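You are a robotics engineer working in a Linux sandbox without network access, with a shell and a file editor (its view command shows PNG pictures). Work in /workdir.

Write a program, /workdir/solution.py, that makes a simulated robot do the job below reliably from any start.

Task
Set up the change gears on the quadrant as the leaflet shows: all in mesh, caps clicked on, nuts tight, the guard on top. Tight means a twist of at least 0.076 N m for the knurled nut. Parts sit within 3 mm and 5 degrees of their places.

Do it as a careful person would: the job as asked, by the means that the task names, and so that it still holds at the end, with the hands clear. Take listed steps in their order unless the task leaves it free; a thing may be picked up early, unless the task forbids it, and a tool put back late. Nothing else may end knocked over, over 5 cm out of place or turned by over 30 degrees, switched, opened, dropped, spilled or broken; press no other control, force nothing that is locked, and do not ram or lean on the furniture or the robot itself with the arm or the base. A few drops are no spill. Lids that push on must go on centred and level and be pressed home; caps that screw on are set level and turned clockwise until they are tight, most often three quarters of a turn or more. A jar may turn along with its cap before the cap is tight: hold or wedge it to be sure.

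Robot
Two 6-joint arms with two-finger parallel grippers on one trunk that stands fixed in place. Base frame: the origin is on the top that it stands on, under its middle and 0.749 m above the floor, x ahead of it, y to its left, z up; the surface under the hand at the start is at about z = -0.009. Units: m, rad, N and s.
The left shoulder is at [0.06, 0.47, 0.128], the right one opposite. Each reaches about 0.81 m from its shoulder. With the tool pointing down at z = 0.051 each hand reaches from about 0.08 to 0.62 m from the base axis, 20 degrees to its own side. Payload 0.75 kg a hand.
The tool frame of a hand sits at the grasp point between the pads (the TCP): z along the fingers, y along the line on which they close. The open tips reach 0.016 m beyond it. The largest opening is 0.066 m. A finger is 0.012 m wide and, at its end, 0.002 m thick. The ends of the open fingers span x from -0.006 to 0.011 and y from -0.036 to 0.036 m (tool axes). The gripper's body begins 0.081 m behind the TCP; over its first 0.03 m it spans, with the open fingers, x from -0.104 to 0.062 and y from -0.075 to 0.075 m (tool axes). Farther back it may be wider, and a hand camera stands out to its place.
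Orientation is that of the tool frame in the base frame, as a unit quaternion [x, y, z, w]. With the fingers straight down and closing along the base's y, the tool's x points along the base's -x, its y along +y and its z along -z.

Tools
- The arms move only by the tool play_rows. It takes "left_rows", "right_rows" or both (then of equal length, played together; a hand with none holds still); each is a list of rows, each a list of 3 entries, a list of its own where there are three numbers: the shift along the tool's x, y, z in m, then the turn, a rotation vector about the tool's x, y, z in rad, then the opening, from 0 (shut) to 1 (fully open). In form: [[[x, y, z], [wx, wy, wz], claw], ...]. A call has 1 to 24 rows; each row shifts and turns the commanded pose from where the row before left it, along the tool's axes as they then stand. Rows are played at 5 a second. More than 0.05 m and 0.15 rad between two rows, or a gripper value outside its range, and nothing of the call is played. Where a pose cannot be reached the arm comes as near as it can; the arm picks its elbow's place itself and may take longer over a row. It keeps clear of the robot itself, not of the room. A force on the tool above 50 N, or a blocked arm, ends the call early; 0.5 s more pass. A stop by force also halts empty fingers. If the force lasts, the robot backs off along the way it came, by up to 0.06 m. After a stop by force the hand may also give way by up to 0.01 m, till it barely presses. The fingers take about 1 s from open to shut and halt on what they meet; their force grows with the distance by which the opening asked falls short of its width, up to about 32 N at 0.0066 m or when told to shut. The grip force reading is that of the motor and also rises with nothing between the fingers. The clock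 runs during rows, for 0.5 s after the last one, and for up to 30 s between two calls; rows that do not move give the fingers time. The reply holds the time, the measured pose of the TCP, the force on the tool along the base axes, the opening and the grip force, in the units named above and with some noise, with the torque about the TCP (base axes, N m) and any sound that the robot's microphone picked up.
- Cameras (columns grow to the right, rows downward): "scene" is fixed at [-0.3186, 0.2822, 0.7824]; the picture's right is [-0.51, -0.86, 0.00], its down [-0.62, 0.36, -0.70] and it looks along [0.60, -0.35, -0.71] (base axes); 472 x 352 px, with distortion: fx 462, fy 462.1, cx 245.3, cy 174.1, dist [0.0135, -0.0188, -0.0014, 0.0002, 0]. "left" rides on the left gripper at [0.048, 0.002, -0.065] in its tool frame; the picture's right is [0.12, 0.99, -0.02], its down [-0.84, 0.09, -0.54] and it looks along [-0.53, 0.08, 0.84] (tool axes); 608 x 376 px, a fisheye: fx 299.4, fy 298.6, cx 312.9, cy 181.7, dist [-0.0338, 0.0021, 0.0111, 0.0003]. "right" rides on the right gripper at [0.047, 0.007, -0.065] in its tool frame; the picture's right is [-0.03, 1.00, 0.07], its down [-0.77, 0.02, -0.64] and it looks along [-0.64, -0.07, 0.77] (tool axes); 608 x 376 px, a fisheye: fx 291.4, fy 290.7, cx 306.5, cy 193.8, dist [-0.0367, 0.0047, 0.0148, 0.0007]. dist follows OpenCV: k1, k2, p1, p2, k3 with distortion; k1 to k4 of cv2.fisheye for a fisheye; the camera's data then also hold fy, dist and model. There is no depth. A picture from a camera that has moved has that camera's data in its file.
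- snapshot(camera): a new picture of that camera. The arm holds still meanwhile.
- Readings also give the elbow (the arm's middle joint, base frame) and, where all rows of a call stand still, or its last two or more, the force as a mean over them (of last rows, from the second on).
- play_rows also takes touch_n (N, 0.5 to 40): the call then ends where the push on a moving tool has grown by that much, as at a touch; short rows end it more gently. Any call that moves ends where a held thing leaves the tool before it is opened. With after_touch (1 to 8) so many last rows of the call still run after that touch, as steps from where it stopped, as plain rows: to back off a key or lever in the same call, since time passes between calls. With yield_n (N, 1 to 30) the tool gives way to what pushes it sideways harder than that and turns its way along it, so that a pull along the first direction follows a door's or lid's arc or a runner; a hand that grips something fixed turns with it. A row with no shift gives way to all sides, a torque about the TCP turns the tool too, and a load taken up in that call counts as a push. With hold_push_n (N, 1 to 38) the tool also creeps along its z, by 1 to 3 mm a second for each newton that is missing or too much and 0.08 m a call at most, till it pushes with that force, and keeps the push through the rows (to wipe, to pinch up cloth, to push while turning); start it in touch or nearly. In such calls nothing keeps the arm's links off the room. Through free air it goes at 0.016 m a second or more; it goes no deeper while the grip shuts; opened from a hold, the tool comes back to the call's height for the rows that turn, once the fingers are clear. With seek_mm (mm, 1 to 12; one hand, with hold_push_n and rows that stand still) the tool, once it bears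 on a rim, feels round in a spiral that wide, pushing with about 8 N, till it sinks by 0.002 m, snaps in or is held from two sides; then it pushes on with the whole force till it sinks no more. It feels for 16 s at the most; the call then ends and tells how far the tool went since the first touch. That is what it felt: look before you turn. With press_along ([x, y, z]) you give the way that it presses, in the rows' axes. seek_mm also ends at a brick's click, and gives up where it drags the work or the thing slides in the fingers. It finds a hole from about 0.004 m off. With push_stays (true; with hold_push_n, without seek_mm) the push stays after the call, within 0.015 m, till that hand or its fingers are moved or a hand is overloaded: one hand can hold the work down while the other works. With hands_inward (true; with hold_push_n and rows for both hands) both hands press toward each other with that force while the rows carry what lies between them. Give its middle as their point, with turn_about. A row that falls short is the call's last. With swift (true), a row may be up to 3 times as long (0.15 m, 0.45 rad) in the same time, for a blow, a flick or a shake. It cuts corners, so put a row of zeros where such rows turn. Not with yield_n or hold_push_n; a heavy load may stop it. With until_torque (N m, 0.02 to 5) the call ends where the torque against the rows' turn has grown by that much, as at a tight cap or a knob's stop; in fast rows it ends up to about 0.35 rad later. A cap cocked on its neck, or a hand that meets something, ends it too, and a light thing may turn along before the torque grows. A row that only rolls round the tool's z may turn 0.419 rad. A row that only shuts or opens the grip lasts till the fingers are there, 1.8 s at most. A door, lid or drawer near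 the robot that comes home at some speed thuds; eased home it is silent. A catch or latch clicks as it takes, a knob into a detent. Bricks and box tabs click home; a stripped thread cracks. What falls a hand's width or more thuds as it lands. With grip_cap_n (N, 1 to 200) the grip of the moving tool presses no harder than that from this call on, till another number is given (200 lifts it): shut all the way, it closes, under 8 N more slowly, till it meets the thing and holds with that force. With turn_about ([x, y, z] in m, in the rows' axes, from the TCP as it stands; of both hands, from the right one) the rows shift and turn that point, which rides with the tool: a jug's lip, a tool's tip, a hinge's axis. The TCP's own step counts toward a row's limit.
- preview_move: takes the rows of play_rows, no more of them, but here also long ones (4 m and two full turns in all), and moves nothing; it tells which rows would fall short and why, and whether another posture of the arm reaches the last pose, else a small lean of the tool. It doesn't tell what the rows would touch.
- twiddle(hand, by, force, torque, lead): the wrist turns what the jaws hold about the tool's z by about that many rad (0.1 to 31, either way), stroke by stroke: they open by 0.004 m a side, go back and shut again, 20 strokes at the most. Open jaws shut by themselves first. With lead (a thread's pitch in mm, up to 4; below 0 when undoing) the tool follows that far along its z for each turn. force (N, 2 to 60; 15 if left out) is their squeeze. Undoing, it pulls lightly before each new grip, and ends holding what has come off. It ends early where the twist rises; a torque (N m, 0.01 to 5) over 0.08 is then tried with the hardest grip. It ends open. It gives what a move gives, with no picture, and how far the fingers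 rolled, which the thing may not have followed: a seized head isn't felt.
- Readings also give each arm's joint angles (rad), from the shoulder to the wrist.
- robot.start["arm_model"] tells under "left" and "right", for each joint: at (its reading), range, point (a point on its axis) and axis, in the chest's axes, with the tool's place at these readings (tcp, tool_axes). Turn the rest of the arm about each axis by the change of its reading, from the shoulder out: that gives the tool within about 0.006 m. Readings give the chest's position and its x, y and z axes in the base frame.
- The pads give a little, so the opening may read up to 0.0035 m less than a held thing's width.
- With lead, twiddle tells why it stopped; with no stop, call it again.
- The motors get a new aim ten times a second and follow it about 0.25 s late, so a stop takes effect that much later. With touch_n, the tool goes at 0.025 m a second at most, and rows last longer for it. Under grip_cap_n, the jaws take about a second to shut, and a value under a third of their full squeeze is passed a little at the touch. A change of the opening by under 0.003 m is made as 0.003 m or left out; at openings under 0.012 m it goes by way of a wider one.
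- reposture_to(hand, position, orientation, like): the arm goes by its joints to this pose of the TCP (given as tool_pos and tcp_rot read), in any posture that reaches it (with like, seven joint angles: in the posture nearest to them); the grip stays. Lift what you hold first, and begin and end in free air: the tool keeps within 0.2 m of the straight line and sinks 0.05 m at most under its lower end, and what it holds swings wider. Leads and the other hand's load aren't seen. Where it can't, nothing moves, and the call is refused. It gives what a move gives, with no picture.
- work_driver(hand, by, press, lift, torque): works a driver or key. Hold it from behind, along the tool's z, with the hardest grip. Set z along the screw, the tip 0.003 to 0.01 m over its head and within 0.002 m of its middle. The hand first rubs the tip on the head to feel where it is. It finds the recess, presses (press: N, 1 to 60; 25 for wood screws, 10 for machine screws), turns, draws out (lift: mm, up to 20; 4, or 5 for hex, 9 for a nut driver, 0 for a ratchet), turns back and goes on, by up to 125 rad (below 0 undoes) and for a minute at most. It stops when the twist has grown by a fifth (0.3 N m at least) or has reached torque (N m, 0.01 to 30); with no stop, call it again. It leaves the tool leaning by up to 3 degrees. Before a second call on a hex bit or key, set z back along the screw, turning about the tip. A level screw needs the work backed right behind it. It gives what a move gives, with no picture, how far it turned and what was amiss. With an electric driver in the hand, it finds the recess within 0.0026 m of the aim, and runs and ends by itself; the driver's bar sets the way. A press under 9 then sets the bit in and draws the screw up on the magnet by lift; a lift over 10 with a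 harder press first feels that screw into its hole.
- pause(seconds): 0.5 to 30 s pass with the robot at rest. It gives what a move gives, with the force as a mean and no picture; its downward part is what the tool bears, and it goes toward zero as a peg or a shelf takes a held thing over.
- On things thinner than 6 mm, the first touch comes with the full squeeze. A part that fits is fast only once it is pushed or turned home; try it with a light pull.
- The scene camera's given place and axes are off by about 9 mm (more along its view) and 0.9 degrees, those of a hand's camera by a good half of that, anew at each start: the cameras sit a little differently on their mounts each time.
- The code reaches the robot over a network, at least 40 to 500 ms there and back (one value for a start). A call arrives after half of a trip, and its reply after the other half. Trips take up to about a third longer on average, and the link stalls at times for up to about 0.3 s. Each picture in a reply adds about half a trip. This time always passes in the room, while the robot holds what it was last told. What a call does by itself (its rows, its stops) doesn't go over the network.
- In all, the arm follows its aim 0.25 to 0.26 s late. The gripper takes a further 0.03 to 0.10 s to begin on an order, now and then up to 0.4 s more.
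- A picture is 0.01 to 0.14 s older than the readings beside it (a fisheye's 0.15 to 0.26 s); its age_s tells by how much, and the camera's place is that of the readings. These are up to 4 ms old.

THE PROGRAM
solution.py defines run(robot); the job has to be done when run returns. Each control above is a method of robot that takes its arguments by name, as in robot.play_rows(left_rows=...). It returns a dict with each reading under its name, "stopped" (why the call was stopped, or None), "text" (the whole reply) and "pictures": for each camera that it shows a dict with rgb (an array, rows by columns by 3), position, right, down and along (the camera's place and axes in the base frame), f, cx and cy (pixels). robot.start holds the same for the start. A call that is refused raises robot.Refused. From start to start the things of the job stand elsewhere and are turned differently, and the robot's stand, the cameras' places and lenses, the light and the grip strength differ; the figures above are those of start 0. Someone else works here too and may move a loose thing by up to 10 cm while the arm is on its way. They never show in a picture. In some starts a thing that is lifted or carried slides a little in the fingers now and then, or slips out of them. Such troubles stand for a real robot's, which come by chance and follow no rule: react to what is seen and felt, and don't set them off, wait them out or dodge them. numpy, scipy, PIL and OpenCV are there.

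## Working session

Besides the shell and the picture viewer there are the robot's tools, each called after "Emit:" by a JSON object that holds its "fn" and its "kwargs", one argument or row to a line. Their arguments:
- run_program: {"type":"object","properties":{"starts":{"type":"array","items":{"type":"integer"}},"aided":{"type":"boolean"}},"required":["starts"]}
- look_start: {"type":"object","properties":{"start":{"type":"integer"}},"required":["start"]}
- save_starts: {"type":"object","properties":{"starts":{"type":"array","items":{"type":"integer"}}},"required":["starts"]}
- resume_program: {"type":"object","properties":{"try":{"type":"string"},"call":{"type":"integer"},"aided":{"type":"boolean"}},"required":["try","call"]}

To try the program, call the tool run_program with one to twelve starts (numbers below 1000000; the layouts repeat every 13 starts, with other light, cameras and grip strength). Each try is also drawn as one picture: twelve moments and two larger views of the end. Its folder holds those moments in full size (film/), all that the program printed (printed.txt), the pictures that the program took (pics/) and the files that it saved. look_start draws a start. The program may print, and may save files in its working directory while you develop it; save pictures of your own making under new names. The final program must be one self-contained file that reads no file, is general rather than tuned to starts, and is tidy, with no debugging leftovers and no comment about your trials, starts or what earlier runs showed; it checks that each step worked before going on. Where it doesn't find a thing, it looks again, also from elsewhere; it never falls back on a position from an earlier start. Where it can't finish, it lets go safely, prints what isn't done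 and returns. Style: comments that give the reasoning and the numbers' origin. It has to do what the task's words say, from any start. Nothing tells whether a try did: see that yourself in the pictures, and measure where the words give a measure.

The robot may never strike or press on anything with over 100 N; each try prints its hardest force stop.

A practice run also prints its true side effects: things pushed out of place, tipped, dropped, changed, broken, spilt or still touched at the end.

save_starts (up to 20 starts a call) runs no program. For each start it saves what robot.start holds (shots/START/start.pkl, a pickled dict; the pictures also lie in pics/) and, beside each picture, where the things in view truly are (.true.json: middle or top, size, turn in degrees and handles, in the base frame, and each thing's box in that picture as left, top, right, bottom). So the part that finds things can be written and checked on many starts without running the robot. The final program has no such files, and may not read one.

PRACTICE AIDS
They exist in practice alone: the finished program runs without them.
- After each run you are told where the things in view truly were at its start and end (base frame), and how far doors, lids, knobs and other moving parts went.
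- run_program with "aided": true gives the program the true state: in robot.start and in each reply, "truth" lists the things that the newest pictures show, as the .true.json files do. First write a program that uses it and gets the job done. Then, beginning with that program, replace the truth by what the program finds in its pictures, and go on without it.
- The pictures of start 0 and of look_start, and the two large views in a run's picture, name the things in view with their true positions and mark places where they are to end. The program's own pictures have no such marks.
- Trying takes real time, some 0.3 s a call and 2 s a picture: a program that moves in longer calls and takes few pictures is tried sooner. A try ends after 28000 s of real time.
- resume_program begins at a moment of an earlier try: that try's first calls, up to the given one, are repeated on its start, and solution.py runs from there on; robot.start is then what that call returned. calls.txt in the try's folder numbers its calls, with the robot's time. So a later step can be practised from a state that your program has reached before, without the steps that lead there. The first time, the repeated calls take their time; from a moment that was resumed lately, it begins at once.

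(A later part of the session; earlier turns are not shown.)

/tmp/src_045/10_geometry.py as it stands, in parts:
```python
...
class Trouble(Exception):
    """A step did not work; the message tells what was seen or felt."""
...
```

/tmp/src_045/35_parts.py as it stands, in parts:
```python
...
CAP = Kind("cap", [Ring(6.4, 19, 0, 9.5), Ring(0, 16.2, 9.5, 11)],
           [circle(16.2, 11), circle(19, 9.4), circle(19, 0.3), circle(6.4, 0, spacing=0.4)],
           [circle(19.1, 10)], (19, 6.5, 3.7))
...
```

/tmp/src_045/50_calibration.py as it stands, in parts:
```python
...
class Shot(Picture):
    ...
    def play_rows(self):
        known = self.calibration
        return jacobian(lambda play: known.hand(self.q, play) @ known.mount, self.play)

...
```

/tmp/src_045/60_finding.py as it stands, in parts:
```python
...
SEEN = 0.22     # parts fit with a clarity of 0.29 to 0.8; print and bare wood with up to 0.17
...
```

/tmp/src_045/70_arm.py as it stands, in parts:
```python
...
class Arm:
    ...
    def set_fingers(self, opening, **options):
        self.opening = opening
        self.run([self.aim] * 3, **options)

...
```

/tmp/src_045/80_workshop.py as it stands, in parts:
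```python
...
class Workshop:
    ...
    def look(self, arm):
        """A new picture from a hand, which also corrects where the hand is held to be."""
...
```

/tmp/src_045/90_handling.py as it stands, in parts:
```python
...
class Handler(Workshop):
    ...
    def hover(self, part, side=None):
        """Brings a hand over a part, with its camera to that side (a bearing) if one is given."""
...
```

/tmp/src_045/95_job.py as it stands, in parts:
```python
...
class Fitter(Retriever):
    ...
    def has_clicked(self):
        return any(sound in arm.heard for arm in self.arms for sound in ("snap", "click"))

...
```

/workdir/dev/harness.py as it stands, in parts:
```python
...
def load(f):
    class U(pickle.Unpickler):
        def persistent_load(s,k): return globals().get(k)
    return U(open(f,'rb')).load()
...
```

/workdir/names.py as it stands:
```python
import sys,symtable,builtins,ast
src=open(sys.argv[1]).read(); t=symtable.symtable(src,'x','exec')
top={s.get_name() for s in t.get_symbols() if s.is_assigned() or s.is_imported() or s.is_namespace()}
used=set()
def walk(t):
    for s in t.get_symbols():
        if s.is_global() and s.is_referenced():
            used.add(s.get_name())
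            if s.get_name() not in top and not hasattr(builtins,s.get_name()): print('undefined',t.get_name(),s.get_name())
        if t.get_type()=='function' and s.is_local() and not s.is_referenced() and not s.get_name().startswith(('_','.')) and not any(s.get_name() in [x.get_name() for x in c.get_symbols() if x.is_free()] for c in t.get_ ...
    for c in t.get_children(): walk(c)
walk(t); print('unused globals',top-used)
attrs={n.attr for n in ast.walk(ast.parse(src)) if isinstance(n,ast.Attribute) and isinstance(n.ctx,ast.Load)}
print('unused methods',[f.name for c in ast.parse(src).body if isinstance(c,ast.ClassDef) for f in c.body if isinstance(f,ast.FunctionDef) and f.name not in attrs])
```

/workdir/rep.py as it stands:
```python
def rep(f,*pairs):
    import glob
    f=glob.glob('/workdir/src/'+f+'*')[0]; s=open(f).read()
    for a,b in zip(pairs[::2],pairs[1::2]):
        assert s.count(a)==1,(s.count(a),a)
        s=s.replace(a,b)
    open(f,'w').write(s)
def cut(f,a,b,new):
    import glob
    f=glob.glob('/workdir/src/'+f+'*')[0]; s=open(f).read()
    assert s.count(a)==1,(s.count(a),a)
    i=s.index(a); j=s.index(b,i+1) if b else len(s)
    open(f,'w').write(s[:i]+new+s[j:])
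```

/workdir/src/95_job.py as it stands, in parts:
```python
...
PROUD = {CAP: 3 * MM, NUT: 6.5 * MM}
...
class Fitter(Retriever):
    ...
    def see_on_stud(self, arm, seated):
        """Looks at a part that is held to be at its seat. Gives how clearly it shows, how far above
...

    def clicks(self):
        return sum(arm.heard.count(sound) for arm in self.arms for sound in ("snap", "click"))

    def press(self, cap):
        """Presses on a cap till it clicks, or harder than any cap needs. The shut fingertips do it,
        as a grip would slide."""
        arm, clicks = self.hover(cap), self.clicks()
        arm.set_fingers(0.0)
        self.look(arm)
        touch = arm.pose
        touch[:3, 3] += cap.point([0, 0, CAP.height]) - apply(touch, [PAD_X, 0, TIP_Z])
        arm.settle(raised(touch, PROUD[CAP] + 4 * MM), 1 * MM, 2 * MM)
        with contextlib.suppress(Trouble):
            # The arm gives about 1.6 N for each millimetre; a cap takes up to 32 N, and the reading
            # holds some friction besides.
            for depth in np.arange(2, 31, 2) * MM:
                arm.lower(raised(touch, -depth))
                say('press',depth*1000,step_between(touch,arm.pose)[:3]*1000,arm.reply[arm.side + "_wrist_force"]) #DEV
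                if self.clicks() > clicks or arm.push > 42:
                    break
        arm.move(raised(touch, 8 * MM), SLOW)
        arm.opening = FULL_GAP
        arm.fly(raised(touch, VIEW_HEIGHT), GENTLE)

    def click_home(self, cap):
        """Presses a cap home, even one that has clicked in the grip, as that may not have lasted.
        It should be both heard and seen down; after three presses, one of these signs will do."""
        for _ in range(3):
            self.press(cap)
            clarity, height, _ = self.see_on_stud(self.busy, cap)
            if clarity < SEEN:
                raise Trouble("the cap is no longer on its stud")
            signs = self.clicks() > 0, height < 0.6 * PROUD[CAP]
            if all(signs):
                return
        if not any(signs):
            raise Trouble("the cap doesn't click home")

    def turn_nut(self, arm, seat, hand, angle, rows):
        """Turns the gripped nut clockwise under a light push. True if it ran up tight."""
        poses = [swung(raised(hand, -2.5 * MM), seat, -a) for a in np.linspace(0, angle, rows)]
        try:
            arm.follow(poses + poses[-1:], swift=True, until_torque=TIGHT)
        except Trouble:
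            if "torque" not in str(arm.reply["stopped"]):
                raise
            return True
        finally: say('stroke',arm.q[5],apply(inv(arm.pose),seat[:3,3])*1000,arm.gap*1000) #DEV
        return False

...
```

Emit:
{"fn": "run_program", "kwargs": {
  "starts": [66,58,31,112],
  "aided": true
}}

```text
start 66: the program ran to its end; ended at 2175 s after 1394 calls; force stops 0; side effects: none; picture: runs/049_start66/film.png
truly, at the start (base frame, m): black change wheel middle [0.336, 0.115, 0.001], turned -55.0 degrees; red change wheel middle [0.049, 0.2, 0.001], turned -119.0 degrees; gold change wheel middle [0.217, 0.301, 0.001], turned -174.0 degrees; green change wheel middle [0.229, 0.095, 0.001], turned 118.0 degrees; silver change wheel middle [0.086, -0.033, 0.001], turned 177.0 degrees; blue change wheel middle [0.119, 0.24, 0.001], turned -176.0 degrees; keyed sleeve middle [0.328, -0.244, 0.007], turned 170.0 degrees; keyed sleeve middle [0.384, -0.327, 0.007], turned 73.0 degrees; keyed sleeve middle [0.253, -0.226, 0.007], turned -88.0 degrees; keyed sleeve middle [0.301, -0.323, 0.007], turned 91.0 degrees; spacing collar middle [0.266, -0.274, 0.001], turned 166.0 degrees; spacing collar middle [0.414, -0.264, 0.001], turned -137.0 degrees; gear guard middle [0.394, -0.034, 0.009], turned -72.0 degrees; knurled nut middle [0.354, -0.483, 0.006], turned -179.0 degrees; retaining cap middle [0.13, 0.013, 0.001], turned -23.0 degrees; knurled nut middle [0.082, -0.158, 0.006], turned 107.0 degrees
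truly, at the end (base frame, m): black change wheel middle [0.223, -0.016, 0.018], turned -107.0 degrees; red change wheel middle [0.247, -0.047, 0.018], turned -122.0 degrees; green change wheel middle [0.265, -0.119, 0.018], turned -122.0 degrees; silver change wheel middle [0.247, -0.047, 0.028], turned -125.0 degrees; blue change wheel middle [0.24, -0.088, 0.028], turned -132.0 degrees; keyed sleeve middle [0.247, -0.047, 0.021], turned -124.0 degrees; keyed sleeve middle [0.265, -0.12, 0.021], turned -121.0 degrees; keyed sleeve middle [0.223, -0.016, 0.021], turned -106.0 degrees; keyed sleeve middle [0.24, -0.088, 0.021], turned -131.0 degrees; spacing collar middle [0.223, -0.016, 0.028], turned -107.0 degrees; spacing collar middle [0.265, -0.119, 0.028], turned -122.0 degrees; gear guard middle [0.245, -0.072, 0.071], turned -76.0 degrees; knurled nut middle [0.265, -0.12, 0.043], turned -154.0 degrees; retaining cap middle [0.247, -0.047, 0.038], turned -49.0 degrees; knurled nut middle [0.223, -0.016, 0.043], turned 54.0 degrees; retaining cap middle [0.24, -0.088, 0.038], turned -67.0 degrees
DONE
calls 1394 real 2140 cpu 139 mem 517

start 58: the program ran to its end; ended at 2452 s after 1559 calls; force stops 0; side effects: none; picture: runs/049_start58/film.png
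truly, at the start (base frame, m): black change wheel middle [0.032, 0.089, -0.004], turned -148.0 degrees; red change wheel middle [0.152, 0.128, -0.004], turned -105.0 degrees; gold change wheel middle [0.048, 0.165, -0.004], turned 135.0 degrees; green change wheel middle [0.37, 0.331, -0.004], turned -81.0 degrees; silver change wheel middle [0.368, -0.081, -0.004], turned 40.0 degrees; blue change wheel middle [0.333, 0.415, -0.004], turned 96.0 degrees; keyed sleeve middle [0.25, -0.251, 0.003], turned -88.0 degrees; keyed sleeve middle [0.169, -0.263, 0.003], turned -148.0 degrees; keyed sleeve middle [0.137, -0.095, 0.003], turned -103.0 degrees; keyed sleeve middle [0.282, -0.146, 0.003], turned 92.0 degrees; spacing collar middle [0.278, 0.485, -0.004], turned -31.0 degrees; spacing collar middle [0.261, -0.068, -0.004], turned 179.0 degrees; gear guard middle [0.406, 0.123, 0.005], turned -76.0 degrees; knurled nut middle [0.21, -0.085, 0.001], turned 24.0 degrees; retaining cap middle [0.347, -0.019, -0.004], turned -117.0 degrees; knurled nut middle [0.323, -0.117, 0.001], turned -90.0 degrees
truly, at the end (base frame, m): black change wheel middle [0.242, 0.158, 0.014], turned -73.0 degrees; red change wheel middle [0.26, 0.122, 0.014], turned -74.0 degrees; green change wheel middle [0.263, 0.045, 0.014], turned -143.0 degrees; silver change wheel middle [0.26, 0.122, 0.024], turned -74.0 degrees; blue change wheel middle [0.244, 0.082, 0.024], turned -109.0 degrees; spacing collar middle [0.263, 0.045, 0.024], turned -141.0 degrees; spacing collar middle [0.242, 0.158, 0.024], turned -72.0 degrees; gear guard middle [0.252, 0.097, 0.069], turned -87.0 degrees; knurled nut middle [0.242, 0.159, 0.04], turned -45.0 degrees; retaining cap middle [0.244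, 0.083, 0.036], turned -125.0 degrees; knurled nut middle [0.263, 0.045, 0.04], turned -176.0 degrees; retaining cap middle [0.26, 0.122, 0.035], turned -58.0 degrees; calculator middle [0.544, 0.568, 0.001], turned -101.0 degrees; clipboard middle [0.561, -0.362, 0.0], turned -95.0 degrees
sleeve on stud 1: the sleeve is not where it was
DONE
calls 1559 real 2283 cpu 157 mem 527

start 31: the program ran to its end; ended at 2123 s after 1410 calls; force stops 0; side effects: none; picture: runs/049_start31/film.png
truly, at the start (base frame, m): black change wheel middle [0.459, 0.114, -0.001], turned 62.0 degrees; red change wheel middle [0.186, 0.469, -0.001], turned 14.0 degrees; gold change wheel middle [0.341, 0.231, -0.001], turned 95.0 degrees; green change wheel middle [0.343, 0.315, -0.001], turned 174.0 degrees; silver change wheel middle [0.358, 0.134, -0.001], turned 174.0 degrees; blue change wheel middle [0.356, 0.415, -0.001], turned -63.0 degrees; keyed sleeve middle [0.385, 0.054, 0.006], turned -4.0 degrees; keyed sleeve middle [0.384, -0.095, 0.006], turned -165.0 degrees; keyed sleeve middle [0.345, -0.019, 0.006], turned -16.0 degrees; keyed sleeve middle [0.216, -0.205, 0.006], turned -76.0 degrees; spacing collar middle [0.13, -0.058, -0.001], turned 17.0 degrees; spacing collar middle [0.312, -0.134, -0.001], turned -9.0 degrees; gear guard middle [0.15, 0.155, 0.008], turned -75.0 degrees; knurled nut middle [0.193, -0.003, 0.004], turned 40.0 degrees; retaining cap middle [0.381, -0.204, -0.001], turned 121.0 degrees; knurled nut middle [0.183, -0.309, 0.004], turned -31.0 degrees
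truly, at the end (base frame, m): black change wheel middle [0.259, 0.113, 0.017], turned 116.0 degrees; red change wheel middle [0.274, 0.075, 0.017], turned -42.0 degrees; green change wheel middle [0.27, -0.002, 0.017], turned -111.0 degrees; silver change wheel middle [0.274, 0.074, 0.027], turned -40.0 degrees; blue change wheel middle [0.255, 0.036, 0.027], turned -126.0 degrees; spacing collar middle [0.259, 0.113, 0.027], turned 115.0 degrees; spacing collar middle [0.271, -0.002, 0.027], turned -113.0 degrees; gear guard middle [0.265, 0.05, 0.072], turned -93.0 degrees; knurled nut middle [0.259, 0.113, 0.043], turned -119.0 degrees; retaining cap middle [0.255, 0.037, 0.038], turned 136.0 degrees; knurled nut middle [0.271, -0.003, 0.043], turned -121.0 degrees; retaining cap middle [0.274, 0.075, 0.038], turned -25.0 degrees; clipboard middle [0.54, -0.439, 0.003], turned -94.0 degrees; calculator middle [0.564, 0.482, 0.004], turned -49.0 degrees
blue wheel on stud 3: the blue wheel is not where it was
DONE
calls 1410 real 2066 cpu 132 mem 497

start 112: the program ran to its end; ended at 2019 s after 1365 calls; force stops 0; side effects: none; picture: runs/049_start112/film.png
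truly, at the start (base frame, m): black change wheel middle [0.518, 0.283, -0.002], turned -7.0 degrees; red change wheel middle [0.481, 0.11, -0.002], turned -96.0 degrees; gold change wheel middle [0.481, -0.248, -0.002], turned -151.0 degrees; green change wheel middle [0.221, 0.345, -0.002], turned 178.0 degrees; silver change wheel middle [0.19, 0.044, -0.002], turned 119.0 degrees; blue change wheel middle [0.288, 0.169, -0.002], turned -114.0 degrees; keyed sleeve middle [0.184, -0.019, 0.006], turned 41.0 degrees; keyed sleeve middle [0.272, -0.213, 0.006], turned -59.0 degrees; keyed sleeve middle [0.198, -0.403, 0.006], turned 101.0 degrees; keyed sleeve middle [0.34, -0.26, 0.006], turned -55.0 degrees; spacing collar middle [0.466, 0.174, -0.002], turned 7.0 degrees; spacing collar middle [0.092, -0.046, -0.002], turned -65.0 degrees; gear guard middle [0.374, 0.012, 0.007], turned 94.0 degrees; knurled nut middle [0.042, -0.199, 0.004], turned -26.0 degrees; retaining cap middle [0.487, -0.162, -0.001], turned 50.0 degrees; knurled nut middle [0.34, -0.334, 0.004], turned -117.0 degrees
truly, at the end (base frame, m): black change wheel middle [0.266, 0.053, 0.016], turned 111.0 degrees; red change wheel middle [0.283, 0.015, 0.016], turned -93.0 degrees; green change wheel middle [0.282, -0.062, 0.016], turned 127.0 degrees; silver change wheel middle [0.283, 0.015, 0.026], turned -91.0 degrees; blue change wheel middle [0.265, -0.024, 0.026], turned -104.0 degrees; spacing collar middle [0.282, -0.062, 0.026], turned 128.0 degrees; spacing collar middle [0.266, 0.053, 0.026], turned 109.0 degrees; gear guard middle [0.275, -0.01, 0.071], turned 90.0 degrees; knurled nut middle [0.266, 0.053, 0.043], turned -152.0 degrees; retaining cap middle [0.283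, 0.015, 0.038], turned 68.0 degrees; knurled nut middle [0.282, -0.062, 0.043], turned 172.0 degrees; retaining cap middle [0.265, -0.023, 0.038], turned 156.0 degrees; calculator middle [0.544, 0.47, 0.003], turned -48.0 degrees; clipboard middle [0.565, -0.49, 0.003], turned -96.0 degrees
DONE
calls 1365 real 2008 cpu 134 mem 512
```

```bash
cd /workdir && for d in runs/049_*; do echo "== $d"; awk '/STEP cap/{p=1; printf "\n"} /STEP nut/{p=0} p&&/ stud /&&!/STEP/{gsub(/[\[\]]/," "); printf "z=%.1f(%.2f) ", $7,$4} p&&/heard/{printf "CLICK "} p&&/ press /{gsub(/[\[\],]/," "); printf "p%d ",$NF}' $d/trace.txt; echo; done | grep -v '^$'
python - <<'E'
import pickle,glob,re
for d in sorted(glob.glob('/workdir/runs/049*')):
    L=pickle.load(open(d+'/log.pkl','rb'))
    print(d,[(n,name[:4],r['heard']) for n,name,kw,r in L if 'heard' in r])
    last={};out=[]
    for n,name,kw,r in L:
        for t in r.get('truth') or []:
            if 'cap' in t['name'] and 0.03<t['centre'][2]<0.045:
                k=round(t['centre'][1]/0.02); v=round((t['centre'][2]+sum(t['foot_top_z']))/3*1000,1)
                if last.get(k)!=v: out.append('%d:[%d]%.1f'%(n,k,v))
                last[k]=v
    print(' '.join(out))
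    row=[]
    for l in open(d+'/trace.txt'):
        if 'PROBE end' in l: print('  ',' '.join(row),'end',l.split('end')[1].strip()); row=[]
        elif 'PROBE' in l:
            m=re.findall(r'-?\d+\.?\d*',l); 
            if m[1]=='0':
                if float(m[2])%6==0: row.append('%.2f'%float(m[6]))
            else: row.append('%.2f'%float(m[6])+('@%d'%float(m[-1]) if len(m)>7 else ''))
E
```

```text
== runs/049_start112
z=2.3(0.56) p9 p10 p13 p15 CLICK p19 z=1.1(0.51) 
CLICK z=1.1(0.67) p9 p14 p18 p19 p18 p20 p25 p30 p32 p34 p37 p40 p40 p45 z=0.8(0.65) 
== runs/049_start31
CLICK z=1.2(0.63) p11 p13 p17 p20 p21 p23 p27 p31 p33 p37 p39 p44 z=1.3(0.47) 
z=2.4(0.68) CLICK p9 z=1.4(0.73) 
== runs/049_start58
z=1.1(0.50) CLICK p13 z=0.4(0.51) 
CLICK z=1.7(0.64) p14 p13 p19 p20 p25 p29 p32 p34 p39 p41 p46 z=1.8(0.61) p10 p13 p17 p21 p25 p28 p34 p37 p39 p43 z=1.7(0.59) 
== runs/049_start66
z=2.5(0.47) p12 CLICK p15 z=-0.1(0.43) 
CLICK z=1.2(0.61) p10 p13 p16 p21 p25 p30 p32 p38 p41 p43 z=0.9(0.59) 
/workdir/runs/049_start112 [(870, 'play', 'snap'), (911, 'play', 'snap')]
827:[-8]37.7 841:[1]43.3 842:[1]42.3 843:[1]40.7 844:[1]38.7 848:[1]39.3 849:[1]38.7 870:[1]37.7 1324:[-1]37.7
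   0.00 0.02 0.04 0.03 0.01 0.02 end [-152.0]
   0.01@-152 0.22@-152 0.36@-152 0.33@-152 0.40@-152 0.37@-152 0.42@-152 0.51@-152 0.56@-152 0.61@-152 0.63@-152 0.57@-152 0.58@-152 0.51@-152 0.53@-152 0.37@-152 0.40@-152 0.42@-152 0.49@-152 0.55@-152 0.55@-152 end [-152.0]
   0.06 0.05 0.03 0.09 0.05 0.03 end [-152.0, 173.0]
   0.03@173 0.19@172 0.30@172 0.49@172 0.45@172 0.33@172 0.40@172 0.38@172 0.33@172 0.38@172 0.39@172 0.42@172 0.36@172 0.49@172 0.55@172 0.52@172 0.55@172 0.53@172 0.51@172 0.46@172 0.46@172 end [-152.0, 172.0]
/workdir/runs/049_start31 [(908, 'play', 'snap'), (995, 'play', 'snap')]
952:[-10]38.7 972:[2]43.7 973:[2]42.7 974:[2]41.3 975:[2]39.3 995:[2]38.3
   0.04 0.07 -0.02 0.00 0.04 0.04 end [-119.0]
   0.03@-119 0.22@-120 0.21@-120 0.28@-120 0.37@-120 0.37@-120 0.27@-120 0.31@-120 0.31@-120 0.27@-120 0.25@-120 0.18@-120 0.25@-120 0.22@-120 0.27@-120 0.28@-120 0.34@-120 0.37@-120 0.37@-120 0.32@-120 0.38@-120 end [-119.0]
   0.02 0.00 0.01 0.03 0.00 -0.02 end [-119.0, -121.0]
   0.00@-121 0.21@-121 0.26@-121 0.22@-121 0.21@-121 0.21@-121 0.12@-121 0.22@-121 0.22@-121 0.28@-121 0.29@-121 0.32@-121 0.33@-121 0.38@-121 0.34@-121 0.30@-121 0.29@-121 0.31@-121 0.24@-121 0.24@-121 0.18@-121 end [-119.0, -121.0]
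/workdir/runs/049_start58 [(1018, 'play', 'snap'), (1052, 'play', 'snap')]
1034:[-1]35.7 1043:[4]43.0 1044:[4]42.0 1045:[4]41.0 1046:[4]40.7 1047:[4]38.0 1048:[4]36.3 1049:[4]36.0 1051:[4]36.3
   -0.06 -0.08 -0.04 0.03 0.03 0.00 end [-45.0]
   0.01@-45 0.15@-45 0.38@-45 0.59@-45 0.59@-45 0.57@-45 0.58@-45 0.50@-45 0.50@-45 0.45@-45 0.48@-45 0.48@-45 0.51@-45 0.51@-45 0.61@-45 0.59@-45 0.57@-45 0.61@-45 0.61@-45 0.60@-45 0.52@-45 end [-45.0]
   0.00 0.01 0.00 0.02 0.04 0.02 end [-45.0, -176.0]
   0.01@-176 0.13@-176 0.42@-176 0.48@-176 0.43@-176 0.42@-176 0.42@-176 0.46@-176 0.45@-176 0.49@-176 0.53@-176 0.60@-176 0.64@-176 0.57@-176 0.65@-176 0.57@-176 0.52@-176 0.55@-176 0.50@-176 0.56@-176 0.41@-176 end [-45.0, -176.0]
/workdir/runs/049_start66 [(923, 'play', 'snap'), (954, 'play', 'snap')]
891:[1]40.7 903:[-2]43.7 904:[-2]42.3 905:[-2]41.3 906:[-2]39.7 907:[-2]39.3 909:[-2]39.7 922:[-2]39.3 923:[-2]38.3
   -0.07 0.00 -0.01 -0.01 0.03 -0.01 end [54.0]
   -0.06@54 0.12@53 0.28@53 0.36@53 0.30@53 0.28@53 0.32@53 0.26@53 0.23@53 0.22@53 0.28@53 0.18@53 0.23@53 0.27@53 0.29@53 0.39@53 0.35@53 0.42@53 0.41@53 0.40@53 0.33@53 end [54.0]
   -0.04 0.05 0.04 0.06 0.07 0.04 end [-154.0, 54.0]
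   -0.05@54 0.12@54 0.28@54 0.28@54 0.24@54 0.17@54 0.08@54 0.14@54 0.17@54 0.18@54 0.26@54 0.26@54 0.30@54 0.30@54 0.37@54 0.32@54 0.30@54 0.25@54 0.27@54 0.26@54 0.22@54 end [-154.0, 54.0]
```

```bash
cd /workdir && python - <<'E'
import pickle,glob,re
L=pickle.load(open('runs/049_start58/log.pkl','rb'))
last=None
for n,name,kw,r in L:
    if n>985:
        c=[(t['centre'],t['foot_top_z'],t['tilt'],t['yaw']) for t in r.get('truth') or [] if 'cap' in t['name'] and t['centre'][2]>0.03 and t['centre'][2]<0.05]
        if (c and c!=last) or 'heard' in r: print(n,name[:4],r.get('heard',''),c, r.get('right_wrist_force'),r.get('left_wrist_force')); last=c
E
./tl 49 58 1036 1060 170
```

```text
1018 play snap [] [7.1, -1.0, 1.5] [2.7, -0.7, 13.4]
1034 play  [([0.346, -0.021, 0.036], [0.03, 0.041], 1, -116.0)] [5.6, -1.3, 1.7] [1.3, -2.6, -5.1]
1041 play  [([0.244, 0.082, 0.046], [0.04, 0.051], 1, -124.0)] [6.2, -1.1, 2.0] [0.1, -0.7, 3.2]
1042 play  [([0.244, 0.082, 0.045], [0.039, 0.05], 1, -124.0)] [6.8, -1.4, 0.9] [0.6, -0.4, 3.0]
1043 play  [([0.244, 0.082, 0.043], [0.037, 0.049], 1, -124.0)] [7.1, -0.9, 1.8] [0.5, -0.7, 4.7]
1044 play  [([0.243, 0.083, 0.042], [0.036, 0.048], 1, -124.0)] [6.7, -1.0, 1.4] [1.0, -1.0, 3.1]
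1045 play  [([0.244, 0.082, 0.041], [0.035, 0.047], 1, -124.0)] [6.6, -0.7, 1.8] [0.7, 0.9, 4.9]
1046 play  [([0.244, 0.082, 0.041], [0.035, 0.046], 1, -124.0)] [7.2, -0.9, 2.3] [0.3, 0.2, 5.3]
1047 play  [([0.244, 0.082, 0.038], [0.032, 0.044], 1, -124.0)] [7.0, -0.3, 1.7] [0.1, -1.4, 2.9]
1048 play  [([0.244, 0.082, 0.036], [0.031, 0.042], 1, -124.0)] [6.5, -1.2, 1.8] [0.5, 0.4, 5.2]
1049 play  [([0.244, 0.082, 0.036], [0.03, 0.042], 1, -124.0)] [6.6, -1.0, 1.7] [0.7, 1.8, 8.1]
1051 play  [([0.244, 0.083, 0.036], [0.031, 0.042], 1, -124.0)] [7.6, -0.9, 0.8] [0.0, -0.3, -0.1]
1052 play snap [([0.244, 0.083, 0.036], [0.031, 0.042], 0, -124.0)] [7.5, -1.6, 1.8] [0.3, 1.1, -2.7]
1099 play  [([0.244, 0.083, 0.036], [0.031, 0.042], 0, -125.0)] [7.2, -1.6, 1.1] [-1.0, 2.6, -2.7]
1039 settle 0 [0.33 -0.5 -0.99 -0. -0. 0.]
1040 held 0.37 0.37 [-0.07 0.02 0.11 0.06 0.36 -0.01]
1041 settle 0 [0.12 -0.04 -0.23 -0. -0. -0.]
1041 down inf [-0.38 0.16 11.25 6.39 13.33 1.29] 0.0
1041 down inf [-0.38 0.16 11.25 6.39 13.33 1.29] 0.0
1042 down 9.85 [-0.48 0.23 10.62 6.89 13.63 1.22] -0.2
1042 down 9.85 [-0.48 0.23 10.62 6.89 13.63 1.22] -0.2
1042 down 9.85 [-0.48 0.23 10.62 6.89 13.63 1.22] -0.2
1043 down 8.45 [-0.36 -0.02 8.62 6.87 13.39 1.06] 1.5
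1043 down 8.45 [-0.36 -0.02 8.62 6.87 13.39 1.06] 1.5
1043 down 8.45 [-0.36 -0.02 8.62 6.87 13.39 1.06] 1.5
1044 down 7.05 [-1.16 0.19 7.76 6.71 14.11 2.12] -0.1
1044 down 7.05 [-1.16 0.19 7.76 6.71 14.11 2.12] -0.1
1044 down 7.05 [-1.16 0.19 7.76 6.71 14.11 2.12] -0.1
1045 down 5.65 [-0.53 0.2 6.54 6.99 10.66 0.05] 1.7
1045 down 5.65 [-0.53 0.2 6.54 6.99 10.66 0.05] 1.7
1045 down 5.65 [-0.53 0.2 6.54 6.99 10.66 0.05] 1.7
1046 down 4.25 [0.02 0.07 6.13 6.22 10.29 0.85] 2.1
1046 down 4.25 [0.02 0.07 6.13 6.22 10.29 0.85] 2.1
1046 down 4.25 [0.02 0.07 6.13 6.22 10.29 0.85] 2.1
1047 down 2.85 [0.11 0.12 3.59 7.67 10.93 1.52] -0.3
1047 down 2.85 [0.11 0.12 3.59 7.67 10.93 1.52] -0.3
1047 down 2.85 [0.11 0.12 3.59 7.67 10.93 1.52] -0.3
1048 down 0.45 [0.1 -0.04 1.79 7.15 10.88 1.5] 2.0
1048 down 0.45 [0.1 -0.04 1.79 7.15 10.88 1.5] 2.0
1048 down 0.45 [0.1 -0.04 1.79 7.15 10.88 1.5] 2.0
1049 down -1.95 [0.21 -0.19 1.58 5.62 9.88 1.01] 4.9
1049 down -1.95 [0.21 -0.19 1.58 5.62 9.88 1.01] 4.9
1050 held 0.56 0.56 [-0.02 -0.01 0.03 0.06 0.02 -0.01]
1052 ! play_rows heard: snap
1054 stud 0.64 0.64 [0.11 0.1 1.73 -0. 0. 0.]
```

```bash
cd /workdir && cat > solution.py <<'E'
def run(robot):
    def caps(r): return [(t['centre'],t['foot_top_z'],t['tilt']) for t in (r.get('truth') or []) if 'cap' in t['name'] and t['centre'][1]<-0.07]
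    Z=[0,0,0]
    for i in range(16):
        r=robot.play_rows(right_rows=[[[0,0,-0.002],Z,0],[Z,Z,0],[Z,Z,0]])
        s=robot.snapshot(camera='scene')
        print(i,r.get('heard'),s.get('heard'),r['right_tool_pos'][2],r['right_wrist_force'][2],caps(s))
E
```

```text
(no output)
```

Emit:
{"fn": "resume_program", "kwargs": {
  "try": "045_start66",
  "call": 988,
  "aided": true
}}

```text
start 66: the program ran to its end; ended at 1517 s after 32 calls; force stops 0; side effects: train cap1 is still touched; picture: runs/050_start66/film.png
truly, at the start (base frame, m): black change wheel middle [0.336, 0.115, 0.001], turned -55.0 degrees; red change wheel middle [0.049, 0.2, 0.001], turned -119.0 degrees; gold change wheel middle [0.217, 0.301, 0.001], turned -174.0 degrees; green change wheel middle [0.229, 0.095, 0.001], turned 118.0 degrees; silver change wheel middle [0.086, -0.033, 0.001], turned 177.0 degrees; blue change wheel middle [0.119, 0.24, 0.001], turned -176.0 degrees; keyed sleeve middle [0.328, -0.244, 0.007], turned 170.0 degrees; keyed sleeve middle [0.384, -0.327, 0.007], turned 73.0 degrees; keyed sleeve middle [0.253, -0.226, 0.007], turned -88.0 degrees; keyed sleeve middle [0.301, -0.323, 0.007], turned 91.0 degrees; spacing collar middle [0.266, -0.274, 0.001], turned 166.0 degrees; spacing collar middle [0.414, -0.264, 0.001], turned -137.0 degrees; gear guard middle [0.394, -0.034, 0.009], turned -72.0 degrees; knurled nut middle [0.354, -0.483, 0.006], turned -179.0 degrees; retaining cap middle [0.13, 0.013, 0.001], turned -23.0 degrees; knurled nut middle [0.082, -0.158, 0.006], turned 107.0 degrees
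truly, at the end (base frame, m): red change wheel middle [0.247, -0.047, 0.018], turned -117.0 degrees; green change wheel middle [0.265, -0.12, 0.018], turned -133.0 degrees; silver change wheel middle [0.247, -0.047, 0.028], turned -113.0 degrees; blue change wheel middle [0.24, -0.088, 0.028], turned -129.0 degrees; keyed sleeve middle [0.265, -0.12, 0.021], turned -132.0 degrees; spacing collar middle [0.265, -0.12, 0.028], turned -130.0 degrees; gear guard middle [0.394, -0.034, 0.009], turned -72.0 degrees; knurled nut middle [0.354, -0.483, 0.006], turned -179.0 degrees; retaining cap middle [0.247, -0.047, 0.038], turned -48.0 degrees; knurled nut middle [0.082, -0.158, 0.006], turned 107.0 degrees; retaining cap middle [0.236, -0.091, 0.052], turned -69.0 degrees; calculator middle [0.363, 0.463, 0.005], turned -75.0 degrees; leaflet middle [0.593, -0.025, 0.127], turned -88.0 degrees
0 None None 0.0518 9.3 [([0.24, -0.087, 0.039], [0.034, 0.045], 0)]
1 None None 0.0518 7.1 [([0.24, -0.088, 0.039], [0.034, 0.045], 0)]
2 None None 0.0521 1.4 [([0.24, -0.088, 0.04], [0.034, 0.045], 0)]
3 None None 0.0526 -2.0 [([0.24, -0.088, 0.04], [0.035, 0.045], 0)]
4 None None 0.0534 -3.5 [([0.24, -0.088, 0.041], [0.035, 0.046], 0)]
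5 None None 0.0551 -3.3 [([0.24, -0.088, 0.043], [0.037, 0.048], 0)]
6 None None 0.056 -2.6 [([0.24, -0.088, 0.043], [0.038, 0.049], 0)]
7 None None 0.0569 -1.3 [([0.24, -0.088, 0.044], [0.039, 0.05], 1)]
8 None None 0.0571 -3.3 [([0.239, -0.089, 0.045], [0.039, 0.05], 1)]
9 None None 0.0579 -2.6 [([0.239, -0.089, 0.045], [0.04, 0.051], 1)]
10 None None 0.0578 -3.6 [([0.237, -0.091, 0.045], [0.04, 0.051], 2)]
11 None None 0.0587 -4.8 [([0.237, -0.091, 0.046], [0.04, 0.052], 2)]
12 None None 0.0592 -6.5 [([0.236, -0.092, 0.047], [0.041, 0.053], 2)]
13 None None 0.0614 -6.0 [([0.236, -0.092, 0.049], [0.043, 0.055], 2)]
14 None None 0.0635 -6.6 [([0.237, -0.091, 0.051], [0.045, 0.057], 2)]
15 None None 0.0644 -5.9 [([0.236, -0.091, 0.052], [0.046, 0.058], 2)]
```

```bash
cd /workdir && cat > solution.py <<'E'
def run(robot):
    def caps(r): return [(t['centre'],t['foot_top_z'],t['tilt']) for t in (r.get('truth') or []) if 'cap' in t['name'] and t['centre'][1]<-0.07]
    Z=[0,0,0]
    def go(d,tag):
        r=robot.play_rows(right_rows=[[d,Z,0],[Z,Z,0],[Z,Z,0]])
        s=robot.snapshot(camera='scene')
        print(tag,r.get('heard',''),s.get('heard',''),r['right_tool_pos'][2],r['right_wrist_force'],caps(s))
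    for i in range(4): go([0,0,0.002],'down')
    for i in range(18): go([0,0,-0.002],'up')
E
```

```text
(no output)
```

Emit:
{"fn": "resume_program", "kwargs": {
  "try": "045_start66",
  "call": 988,
  "aided": true
}}

```text
start 66: the program ran to its end; ended at 1527 s after 44 calls; force stops 0; side effects: train cap1 is still touched; picture: runs/051_start66/film.png
truly, at the start (base frame, m): black change wheel middle [0.336, 0.115, 0.001], turned -55.0 degrees; red change wheel middle [0.049, 0.2, 0.001], turned -119.0 degrees; gold change wheel middle [0.217, 0.301, 0.001], turned -174.0 degrees; green change wheel middle [0.229, 0.095, 0.001], turned 118.0 degrees; silver change wheel middle [0.086, -0.033, 0.001], turned 177.0 degrees; blue change wheel middle [0.119, 0.24, 0.001], turned -176.0 degrees; keyed sleeve middle [0.328, -0.244, 0.007], turned 170.0 degrees; keyed sleeve middle [0.384, -0.327, 0.007], turned 73.0 degrees; keyed sleeve middle [0.253, -0.226, 0.007], turned -88.0 degrees; keyed sleeve middle [0.301, -0.323, 0.007], turned 91.0 degrees; spacing collar middle [0.266, -0.274, 0.001], turned 166.0 degrees; spacing collar middle [0.414, -0.264, 0.001], turned -137.0 degrees; gear guard middle [0.394, -0.034, 0.009], turned -72.0 degrees; knurled nut middle [0.354, -0.483, 0.006], turned -179.0 degrees; retaining cap middle [0.13, 0.013, 0.001], turned -23.0 degrees; knurled nut middle [0.082, -0.158, 0.006], turned 107.0 degrees
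truly, at the end (base frame, m): red change wheel middle [0.247, -0.047, 0.018], turned -117.0 degrees; green change wheel middle [0.265, -0.12, 0.018], turned -133.0 degrees; silver change wheel middle [0.247, -0.047, 0.028], turned -113.0 degrees; blue change wheel middle [0.24, -0.088, 0.028], turned -129.0 degrees; keyed sleeve middle [0.265, -0.12, 0.021], turned -132.0 degrees; spacing collar middle [0.265, -0.12, 0.028], turned -130.0 degrees; gear guard middle [0.394, -0.034, 0.009], turned -72.0 degrees; knurled nut middle [0.354, -0.483, 0.006], turned -179.0 degrees; retaining cap middle [0.247, -0.047, 0.038], turned -48.0 degrees; knurled nut middle [0.082, -0.158, 0.006], turned 107.0 degrees; retaining cap middle [0.236, -0.091, 0.049], turned -67.0 degrees; calculator middle [0.363, 0.463, 0.005], turned -75.0 degrees; leaflet middle [0.593, -0.025, 0.127], turned -88.0 degrees
down snap  0.0511 [-1.1, -0.8, 11.8] [([0.24, -0.088, 0.038], [0.033, 0.044], 1)]
down   0.0508 [0.9, -0.3, 13.7] [([0.24, -0.088, 0.038], [0.033, 0.044], 1)]
down   0.0507 [-0.5, -3.0, 18.3] [([0.24, -0.088, 0.038], [0.033, 0.044], 0)]
down   0.0507 [-0.8, -4.0, 21.7] [([0.24, -0.088, 0.038], [0.033, 0.044], 0)]
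up   0.0507 [-0.8, -3.4, 19.5] [([0.24, -0.088, 0.038], [0.033, 0.044], 0)]
up   0.0507 [-2.9, -7.5, 14.3] [([0.24, -0.088, 0.038], [0.033, 0.044], 0)]
up   0.0507 [-3.8, -8.5, 12.0] [([0.24, -0.088, 0.038], [0.033, 0.044], 0)]
up   0.0507 [-1.4, -5.8, 5.4] [([0.24, -0.088, 0.038], [0.033, 0.044], 0)]
up   0.0507 [-1.8, -5.1, 4.1] [([0.24, -0.088, 0.038], [0.033, 0.044], 0)]
up   0.0507 [-0.3, -3.9, 1.1] [([0.24, -0.088, 0.038], [0.033, 0.044], 1)]
up   0.0507 [-0.5, -3.1, -3.6] [([0.24, -0.088, 0.038], [0.033, 0.044], 1)]
up   0.0507 [0.3, -2.0, -7.4] [([0.24, -0.088, 0.038], [0.033, 0.044], 0)]
up   0.0507 [1.4, 0.0, -9.5] [([0.24, -0.088, 0.038], [0.033, 0.044], 1)]
up pop  0.0525 [2.4, 3.3, -3.1] [([0.24, -0.088, 0.04], [0.035, 0.046], 0)]
up   0.0541 [3.3, 1.6, -3.2] [([0.24, -0.088, 0.042], [0.037, 0.047], 0)]
up   0.0547 [2.7, 3.8, -5.0] [([0.24, -0.088, 0.043], [0.037, 0.048], 0)]
up   0.0557 [3.4, 5.1, -4.1] [([0.24, -0.088, 0.044], [0.038, 0.049], 0)]
up   0.057 [2.9, 3.1, -3.0] [([0.239, -0.089, 0.045], [0.04, 0.051], 1)]
up   0.0574 [1.3, 4.0, -3.3] [([0.237, -0.091, 0.045], [0.04, 0.051], 1)]
up   0.0576 [1.2, 1.8, -5.5] [([0.236, -0.092, 0.046], [0.04, 0.051], 1)]
up   0.0595 [1.2, 2.0, -5.2] [([0.236, -0.091, 0.048], [0.042, 0.053], 1)]
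up   0.0612 [0.9, 2.1, -6.5] [([0.236, -0.091, 0.049], [0.044, 0.055], 1)]
```

```bash
cd /workdir && cat > solution.py <<'E'
def run(robot):
    def caps(r): return [(t['centre'],t['foot_top_z'],t['tilt']) for t in (r.get('truth') or []) if 'cap' in t['name'] and t['centre'][1]<-0.07]
    r=robot.start; s=robot.snapshot(camera='scene')
    print(r.get('heard'),s.get('heard'),r['right_tool_pos'][2],r['right_wrist_force'],caps(s))
    Z=[0,0,0]
    r=robot.play_rows(right_rows=[[Z,Z,0.37]]*3); s=robot.snapshot(camera='scene')
    print(r.get('heard'),s.get('heard'),r['right_tool_pos'][2],r['right_wrist_force'],caps(s))
E
```

```text
(no output)
```

Emit:
{"fn": "resume_program", "kwargs": {
  "try": "045_start66",
  "call": 989,
  "aided": true
}}

```text
start 66: the program ran to its end; ended at 1495 s after 3 calls; force stops 0; side effects: the hand isn't clear of train spacer1; picture: runs/052_start66/film.png
truly, at the start (base frame, m): black change wheel middle [0.336, 0.115, 0.001], turned -55.0 degrees; red change wheel middle [0.049, 0.2, 0.001], turned -119.0 degrees; gold change wheel middle [0.217, 0.301, 0.001], turned -174.0 degrees; green change wheel middle [0.229, 0.095, 0.001], turned 118.0 degrees; silver change wheel middle [0.086, -0.033, 0.001], turned 177.0 degrees; blue change wheel middle [0.119, 0.24, 0.001], turned -176.0 degrees; keyed sleeve middle [0.328, -0.244, 0.007], turned 170.0 degrees; keyed sleeve middle [0.384, -0.327, 0.007], turned 73.0 degrees; keyed sleeve middle [0.253, -0.226, 0.007], turned -88.0 degrees; keyed sleeve middle [0.301, -0.323, 0.007], turned 91.0 degrees; spacing collar middle [0.266, -0.274, 0.001], turned 166.0 degrees; spacing collar middle [0.414, -0.264, 0.001], turned -137.0 degrees;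 gear guard middle [0.394, -0.034, 0.009], turned -72.0 degrees; knurled nut middle [0.354, -0.483, 0.006], turned -179.0 degrees; retaining cap middle [0.13, 0.013, 0.001], turned -23.0 degrees; knurled nut middle [0.082, -0.158, 0.006], turned 107.0 degrees
truly, at the end (base frame, m): red change wheel middle [0.247, -0.047, 0.018], turned -117.0 degrees; green change wheel middle [0.265, -0.12, 0.018], turned -133.0 degrees; silver change wheel middle [0.247, -0.047, 0.028], turned -113.0 degrees; blue change wheel middle [0.24, -0.088, 0.028], turned -129.0 degrees; keyed sleeve middle [0.265, -0.12, 0.021], turned -132.0 degrees; keyed sleeve middle [0.24, -0.088, 0.021], turned -131.0 degrees; spacing collar middle [0.265, -0.12, 0.028], turned -130.0 degrees; gear guard middle [0.394, -0.034, 0.009], turned -72.0 degrees; knurled nut middle [0.354, -0.483, 0.006], turned -179.0 degrees; retaining cap middle [0.247, -0.047, 0.038], turned -48.0 degrees; knurled nut middle [0.082, -0.158, 0.006], turned 107.0 degrees; retaining cap middle [0.24, -0.087, 0.04], turned -69.0 degrees; calculator middle [0.363, 0.463, 0.005], turned -75.0 degrees; leaflet middle [0.593, -0.025, 0.127], turned -88.0 degrees
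None None 0.0518 [3.3, 6.2, 5.4] [([0.24, -0.087, 0.039], [0.034, 0.045], 0)]
snap None 0.0514 [2.9, 5.9, 1.1] [([0.24, -0.087, 0.04], [0.034, 0.045], 0)]
```

```bash
cd /workdir && cat > solution.py <<'E'
def run(robot):
    def caps(r): return [(t['centre'],t['foot_top_z'],t['tilt']) for t in (r.get('truth') or []) if 'cap' in t['name'] and t['centre'][1]<-0.07]
    Z=[0,0,0]
    def go(d,tag):
        r=robot.play_rows(right_rows=[[d,Z,0],[Z,Z,0],[Z,Z,0]])
        s=robot.snapshot(camera='scene')
        print(tag,r.get('heard',''),s.get('heard',''),r['right_tool_pos'][2],r['right_wrist_force'],caps(s))
    print(robot.start.get('heard'),robot.start['right_finger_gap'])
    go(Z,'shut')
    for i in range(10): go([0,0,-0.002],'up')
E
```

```text
(no output)
```

Emit:
{"fn": "resume_program", "kwargs": {
  "try": "045_start66",
  "call": 990,
  "aided": true
}}

```text
start 66: the program ran to its end; ended at 1513 s after 22 calls; force stops 0; side effects: train cap1 is still touched; picture: runs/053_start66/film.png
truly, at the start (base frame, m): black change wheel middle [0.336, 0.115, 0.001], turned -55.0 degrees; red change wheel middle [0.049, 0.2, 0.001], turned -119.0 degrees; gold change wheel middle [0.217, 0.301, 0.001], turned -174.0 degrees; green change wheel middle [0.229, 0.095, 0.001], turned 118.0 degrees; silver change wheel middle [0.086, -0.033, 0.001], turned 177.0 degrees; blue change wheel middle [0.119, 0.24, 0.001], turned -176.0 degrees; keyed sleeve middle [0.328, -0.244, 0.007], turned 170.0 degrees; keyed sleeve middle [0.384, -0.327, 0.007], turned 73.0 degrees; keyed sleeve middle [0.253, -0.226, 0.007], turned -88.0 degrees; keyed sleeve middle [0.301, -0.323, 0.007], turned 91.0 degrees; spacing collar middle [0.266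, -0.274, 0.001], turned 166.0 degrees; spacing collar middle [0.414, -0.264, 0.001], turned -137.0 degrees; gear guard middle [0.394, -0.034, 0.009], turned -72.0 degrees; knurled nut middle [0.354, -0.483, 0.006], turned -179.0 degrees; retaining cap middle [0.13, 0.013, 0.001], turned -23.0 degrees; knurled nut middle [0.082, -0.158, 0.006], turned 107.0 degrees
truly, at the end (base frame, m): red change wheel middle [0.247, -0.047, 0.018], turned -117.0 degrees; green change wheel middle [0.265, -0.12, 0.018], turned -133.0 degrees; silver change wheel middle [0.247, -0.047, 0.028], turned -113.0 degrees; blue change wheel middle [0.24, -0.088, 0.028], turned -129.0 degrees; keyed sleeve middle [0.265, -0.12, 0.021], turned -132.0 degrees; keyed sleeve middle [0.24, -0.088, 0.021], turned -131.0 degrees; spacing collar middle [0.265, -0.12, 0.028], turned -130.0 degrees; gear guard middle [0.394, -0.034, 0.009], turned -72.0 degrees; knurled nut middle [0.354, -0.483, 0.006], turned -179.0 degrees; retaining cap middle [0.247, -0.047, 0.038], turned -48.0 degrees; knurled nut middle [0.082, -0.158, 0.006], turned 107.0 degrees; retaining cap middle [0.239, -0.089, 0.052], turned -69.0 degrees; calculator middle [0.363, 0.463, 0.005], turned -75.0 degrees; leaflet middle [0.593, -0.025, 0.127], turned -88.0 degrees
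snap 0.0262
shut   0.0514 [-0.7, -0.9, 0.7] [([0.24, -0.087, 0.04], [0.034, 0.045], 0)]
up   0.0514 [0.0, -0.2, -8.4] [([0.24, -0.087, 0.04], [0.034, 0.045], 0)]
up   0.0514 [0.2, 0.7, -10.4] [([0.24, -0.087, 0.04], [0.034, 0.045], 0)]
up pop  0.0542 [0.2, 0.4, -4.9] [([0.24, -0.088, 0.042], [0.037, 0.048], 0)]
up   0.055 [-0.4, 0.5, -5.2] [([0.24, -0.088, 0.043], [0.038, 0.049], 0)]
up   0.0559 [2.4, 4.7, -5.1] [([0.24, -0.088, 0.044], [0.039, 0.049], 0)]
up   0.0567 [2.3, 2.4, -4.2] [([0.239, -0.089, 0.045], [0.039, 0.05], 1)]
up   0.0573 [1.3, 1.0, -5.7] [([0.238, -0.09, 0.045], [0.04, 0.051], 1)]
up   0.0594 [0.7, 1.4, -6.2] [([0.239, -0.089, 0.047], [0.042, 0.053], 1)]
up   0.0611 [0.8, 1.4, -5.0] [([0.238, -0.09, 0.049], [0.044, 0.055], 1)]
up   0.0642 [1.4, 2.5, -5.6] [([0.239, -0.089, 0.052], [0.047, 0.058], 1)]
```

```bash
cd /workdir && cat > /tmp/e.py <<'E'
from rep import *
cut('95','    def clicks(self):','        arm.set_fingers(0.0)\n        self.look(arm)','''    def has_clicked(self):
        """A cap is heard as it goes home, and it pops if it is pulled off again."""
        heard = "".join(arm.heard for arm in self.arms)
        return heard.count("snap") + heard.count("click") > heard.count("pop")

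    def press(self, cap):
        """Presses on a cap till it clicks, or harder than any cap needs. The shut fingertips do it,
        as a grip would slide."""
        arm = self.hover(cap)
''')
rep('95','if self.clicks() > clicks or arm.push > 42:','if self.has_clicked() or arm.push > 42:')
cut('95','    def click_home(self, cap):','    def turn_nut(','''    def click_home(self, cap):
        """Gets a cap to click. One that is seen down after three presses has done so unheard."""
        for _ in range(3):
            if not self.has_clicked():
                self.press(cap)
        if not self.has_clicked():
            clarity, height, _ = self.see_on_stud(self.busy, cap)
            if clarity < SEEN or height > 0.6 * PROUD[CAP]:
                raise Trouble("the cap doesn't click home")

''')
E
PYTHONPATH=. python /tmp/e.py; ./fin; awk 'length>100' solution.py; python names.py solution.py | grep -v 'unused local'; grep -n -A42 "def has_clicked" solution.py; cp -r src /tmp/src_054
python - <<'E'
import pickle,glob
for f in sorted(glob.glob('/workdir/runs/04[019]*/log.pkl')):
    L=pickle.load(open(f,'rb')); T={}
    for n,name,kw,r in L[-120:]:
        for t in r.get('truth') or []:
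            if 'tilt' in t and t['name'] not in('clipboard','calculator','leaflet'): T[t['name'][:6]+t['name'][-3:]]=t['tilt']
    print(f.split('/')[-2],{k:v for k,v in T.items() if v})
E
```

```text
  2479  15519 122530 solution.py
unused globals {'run', '_'}
unused methods []
2373:    def has_clicked(self):
2374-        """A cap is heard as it goes home, and it pops if it is pulled off again."""
2375-        heard = "".join(arm.heard for arm in self.arms)
2376-        return heard.count("snap") + heard.count("click") > heard.count("pop")
2377-
2378-    def press(self, cap):
2379-        """Presses on a cap till it clicks, or harder than any cap needs. The shut fingertips do it,
2380-        as a grip would slide."""
2381-        arm = self.hover(cap)
2382-        arm.set_fingers(0.0)
2383-        self.look(arm)
2384-        touch = arm.pose
2385-        touch[:3, 3] += cap.point([0, 0, CAP.height]) - apply(touch, [PAD_X, 0, TIP_Z])
2386-        arm.settle(raised(touch, PROUD[CAP] + 4 * MM), 1 * MM, 2 * MM)
2387-        with contextlib.suppress(Trouble):
2388-            # The arm gives about 1.6 N for each millimetre; a cap takes up to 32 N, and the reading
2389-            # holds some friction besides.
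2390-            for depth in np.arange(2, 31, 2) * MM:
2391-                arm.lower(raised(touch, -depth))
2392-                if self.has_clicked() or arm.push > 42:
2393-                    break
2394-        arm.move(raised(touch, 8 * MM), SLOW)
2395-        arm.opening = FULL_GAP
2396-        arm.fly(raised(touch, VIEW_HEIGHT), GENTLE)
2397-
2398-    def click_home(self, cap):
2399-        """Gets a cap to click. One that is seen down after three presses has done so unheard."""
2400-        for _ in range(3):
2401-            if not self.has_clicked():
2402-                self.press(cap)
2403-        if not self.has_clicked():
2404-            clarity, height, _ = self.see_on_stud(self.busy, cap)
2405-            if clarity < SEEN or height > 0.6 * PROUD[CAP]:
2406-                raise Trouble("the cap doesn't click home")
2407-
2408-    def turn_nut(self, arm, seat, hand, angle, rows):
2409-        """Turns the gripped nut clockwise under a light push. True if it ran up tight."""
2410-        poses = [swung(raised(hand, -2.5 * MM), seat, -a) for a in np.linspace(0, angle, rows)]
2411-        try:
2412-            arm.follow(poses + poses[-1:], swift=True, until_torque=TIGHT)
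2413-        except Trouble:
2414-            if "torque" not in str(arm.reply["stopped"]):
2415-                raise
040_start103 {}
040_start105 {}
040_start35 {}
040_start52 {}
040_start54 {}
041_start101 {}
041_start109 {}
041_start111 {}
041_start112 {}
041_start19 {}
049_start112 {}
049_start31 {}
049_start58 {}
049_start66 {}
```

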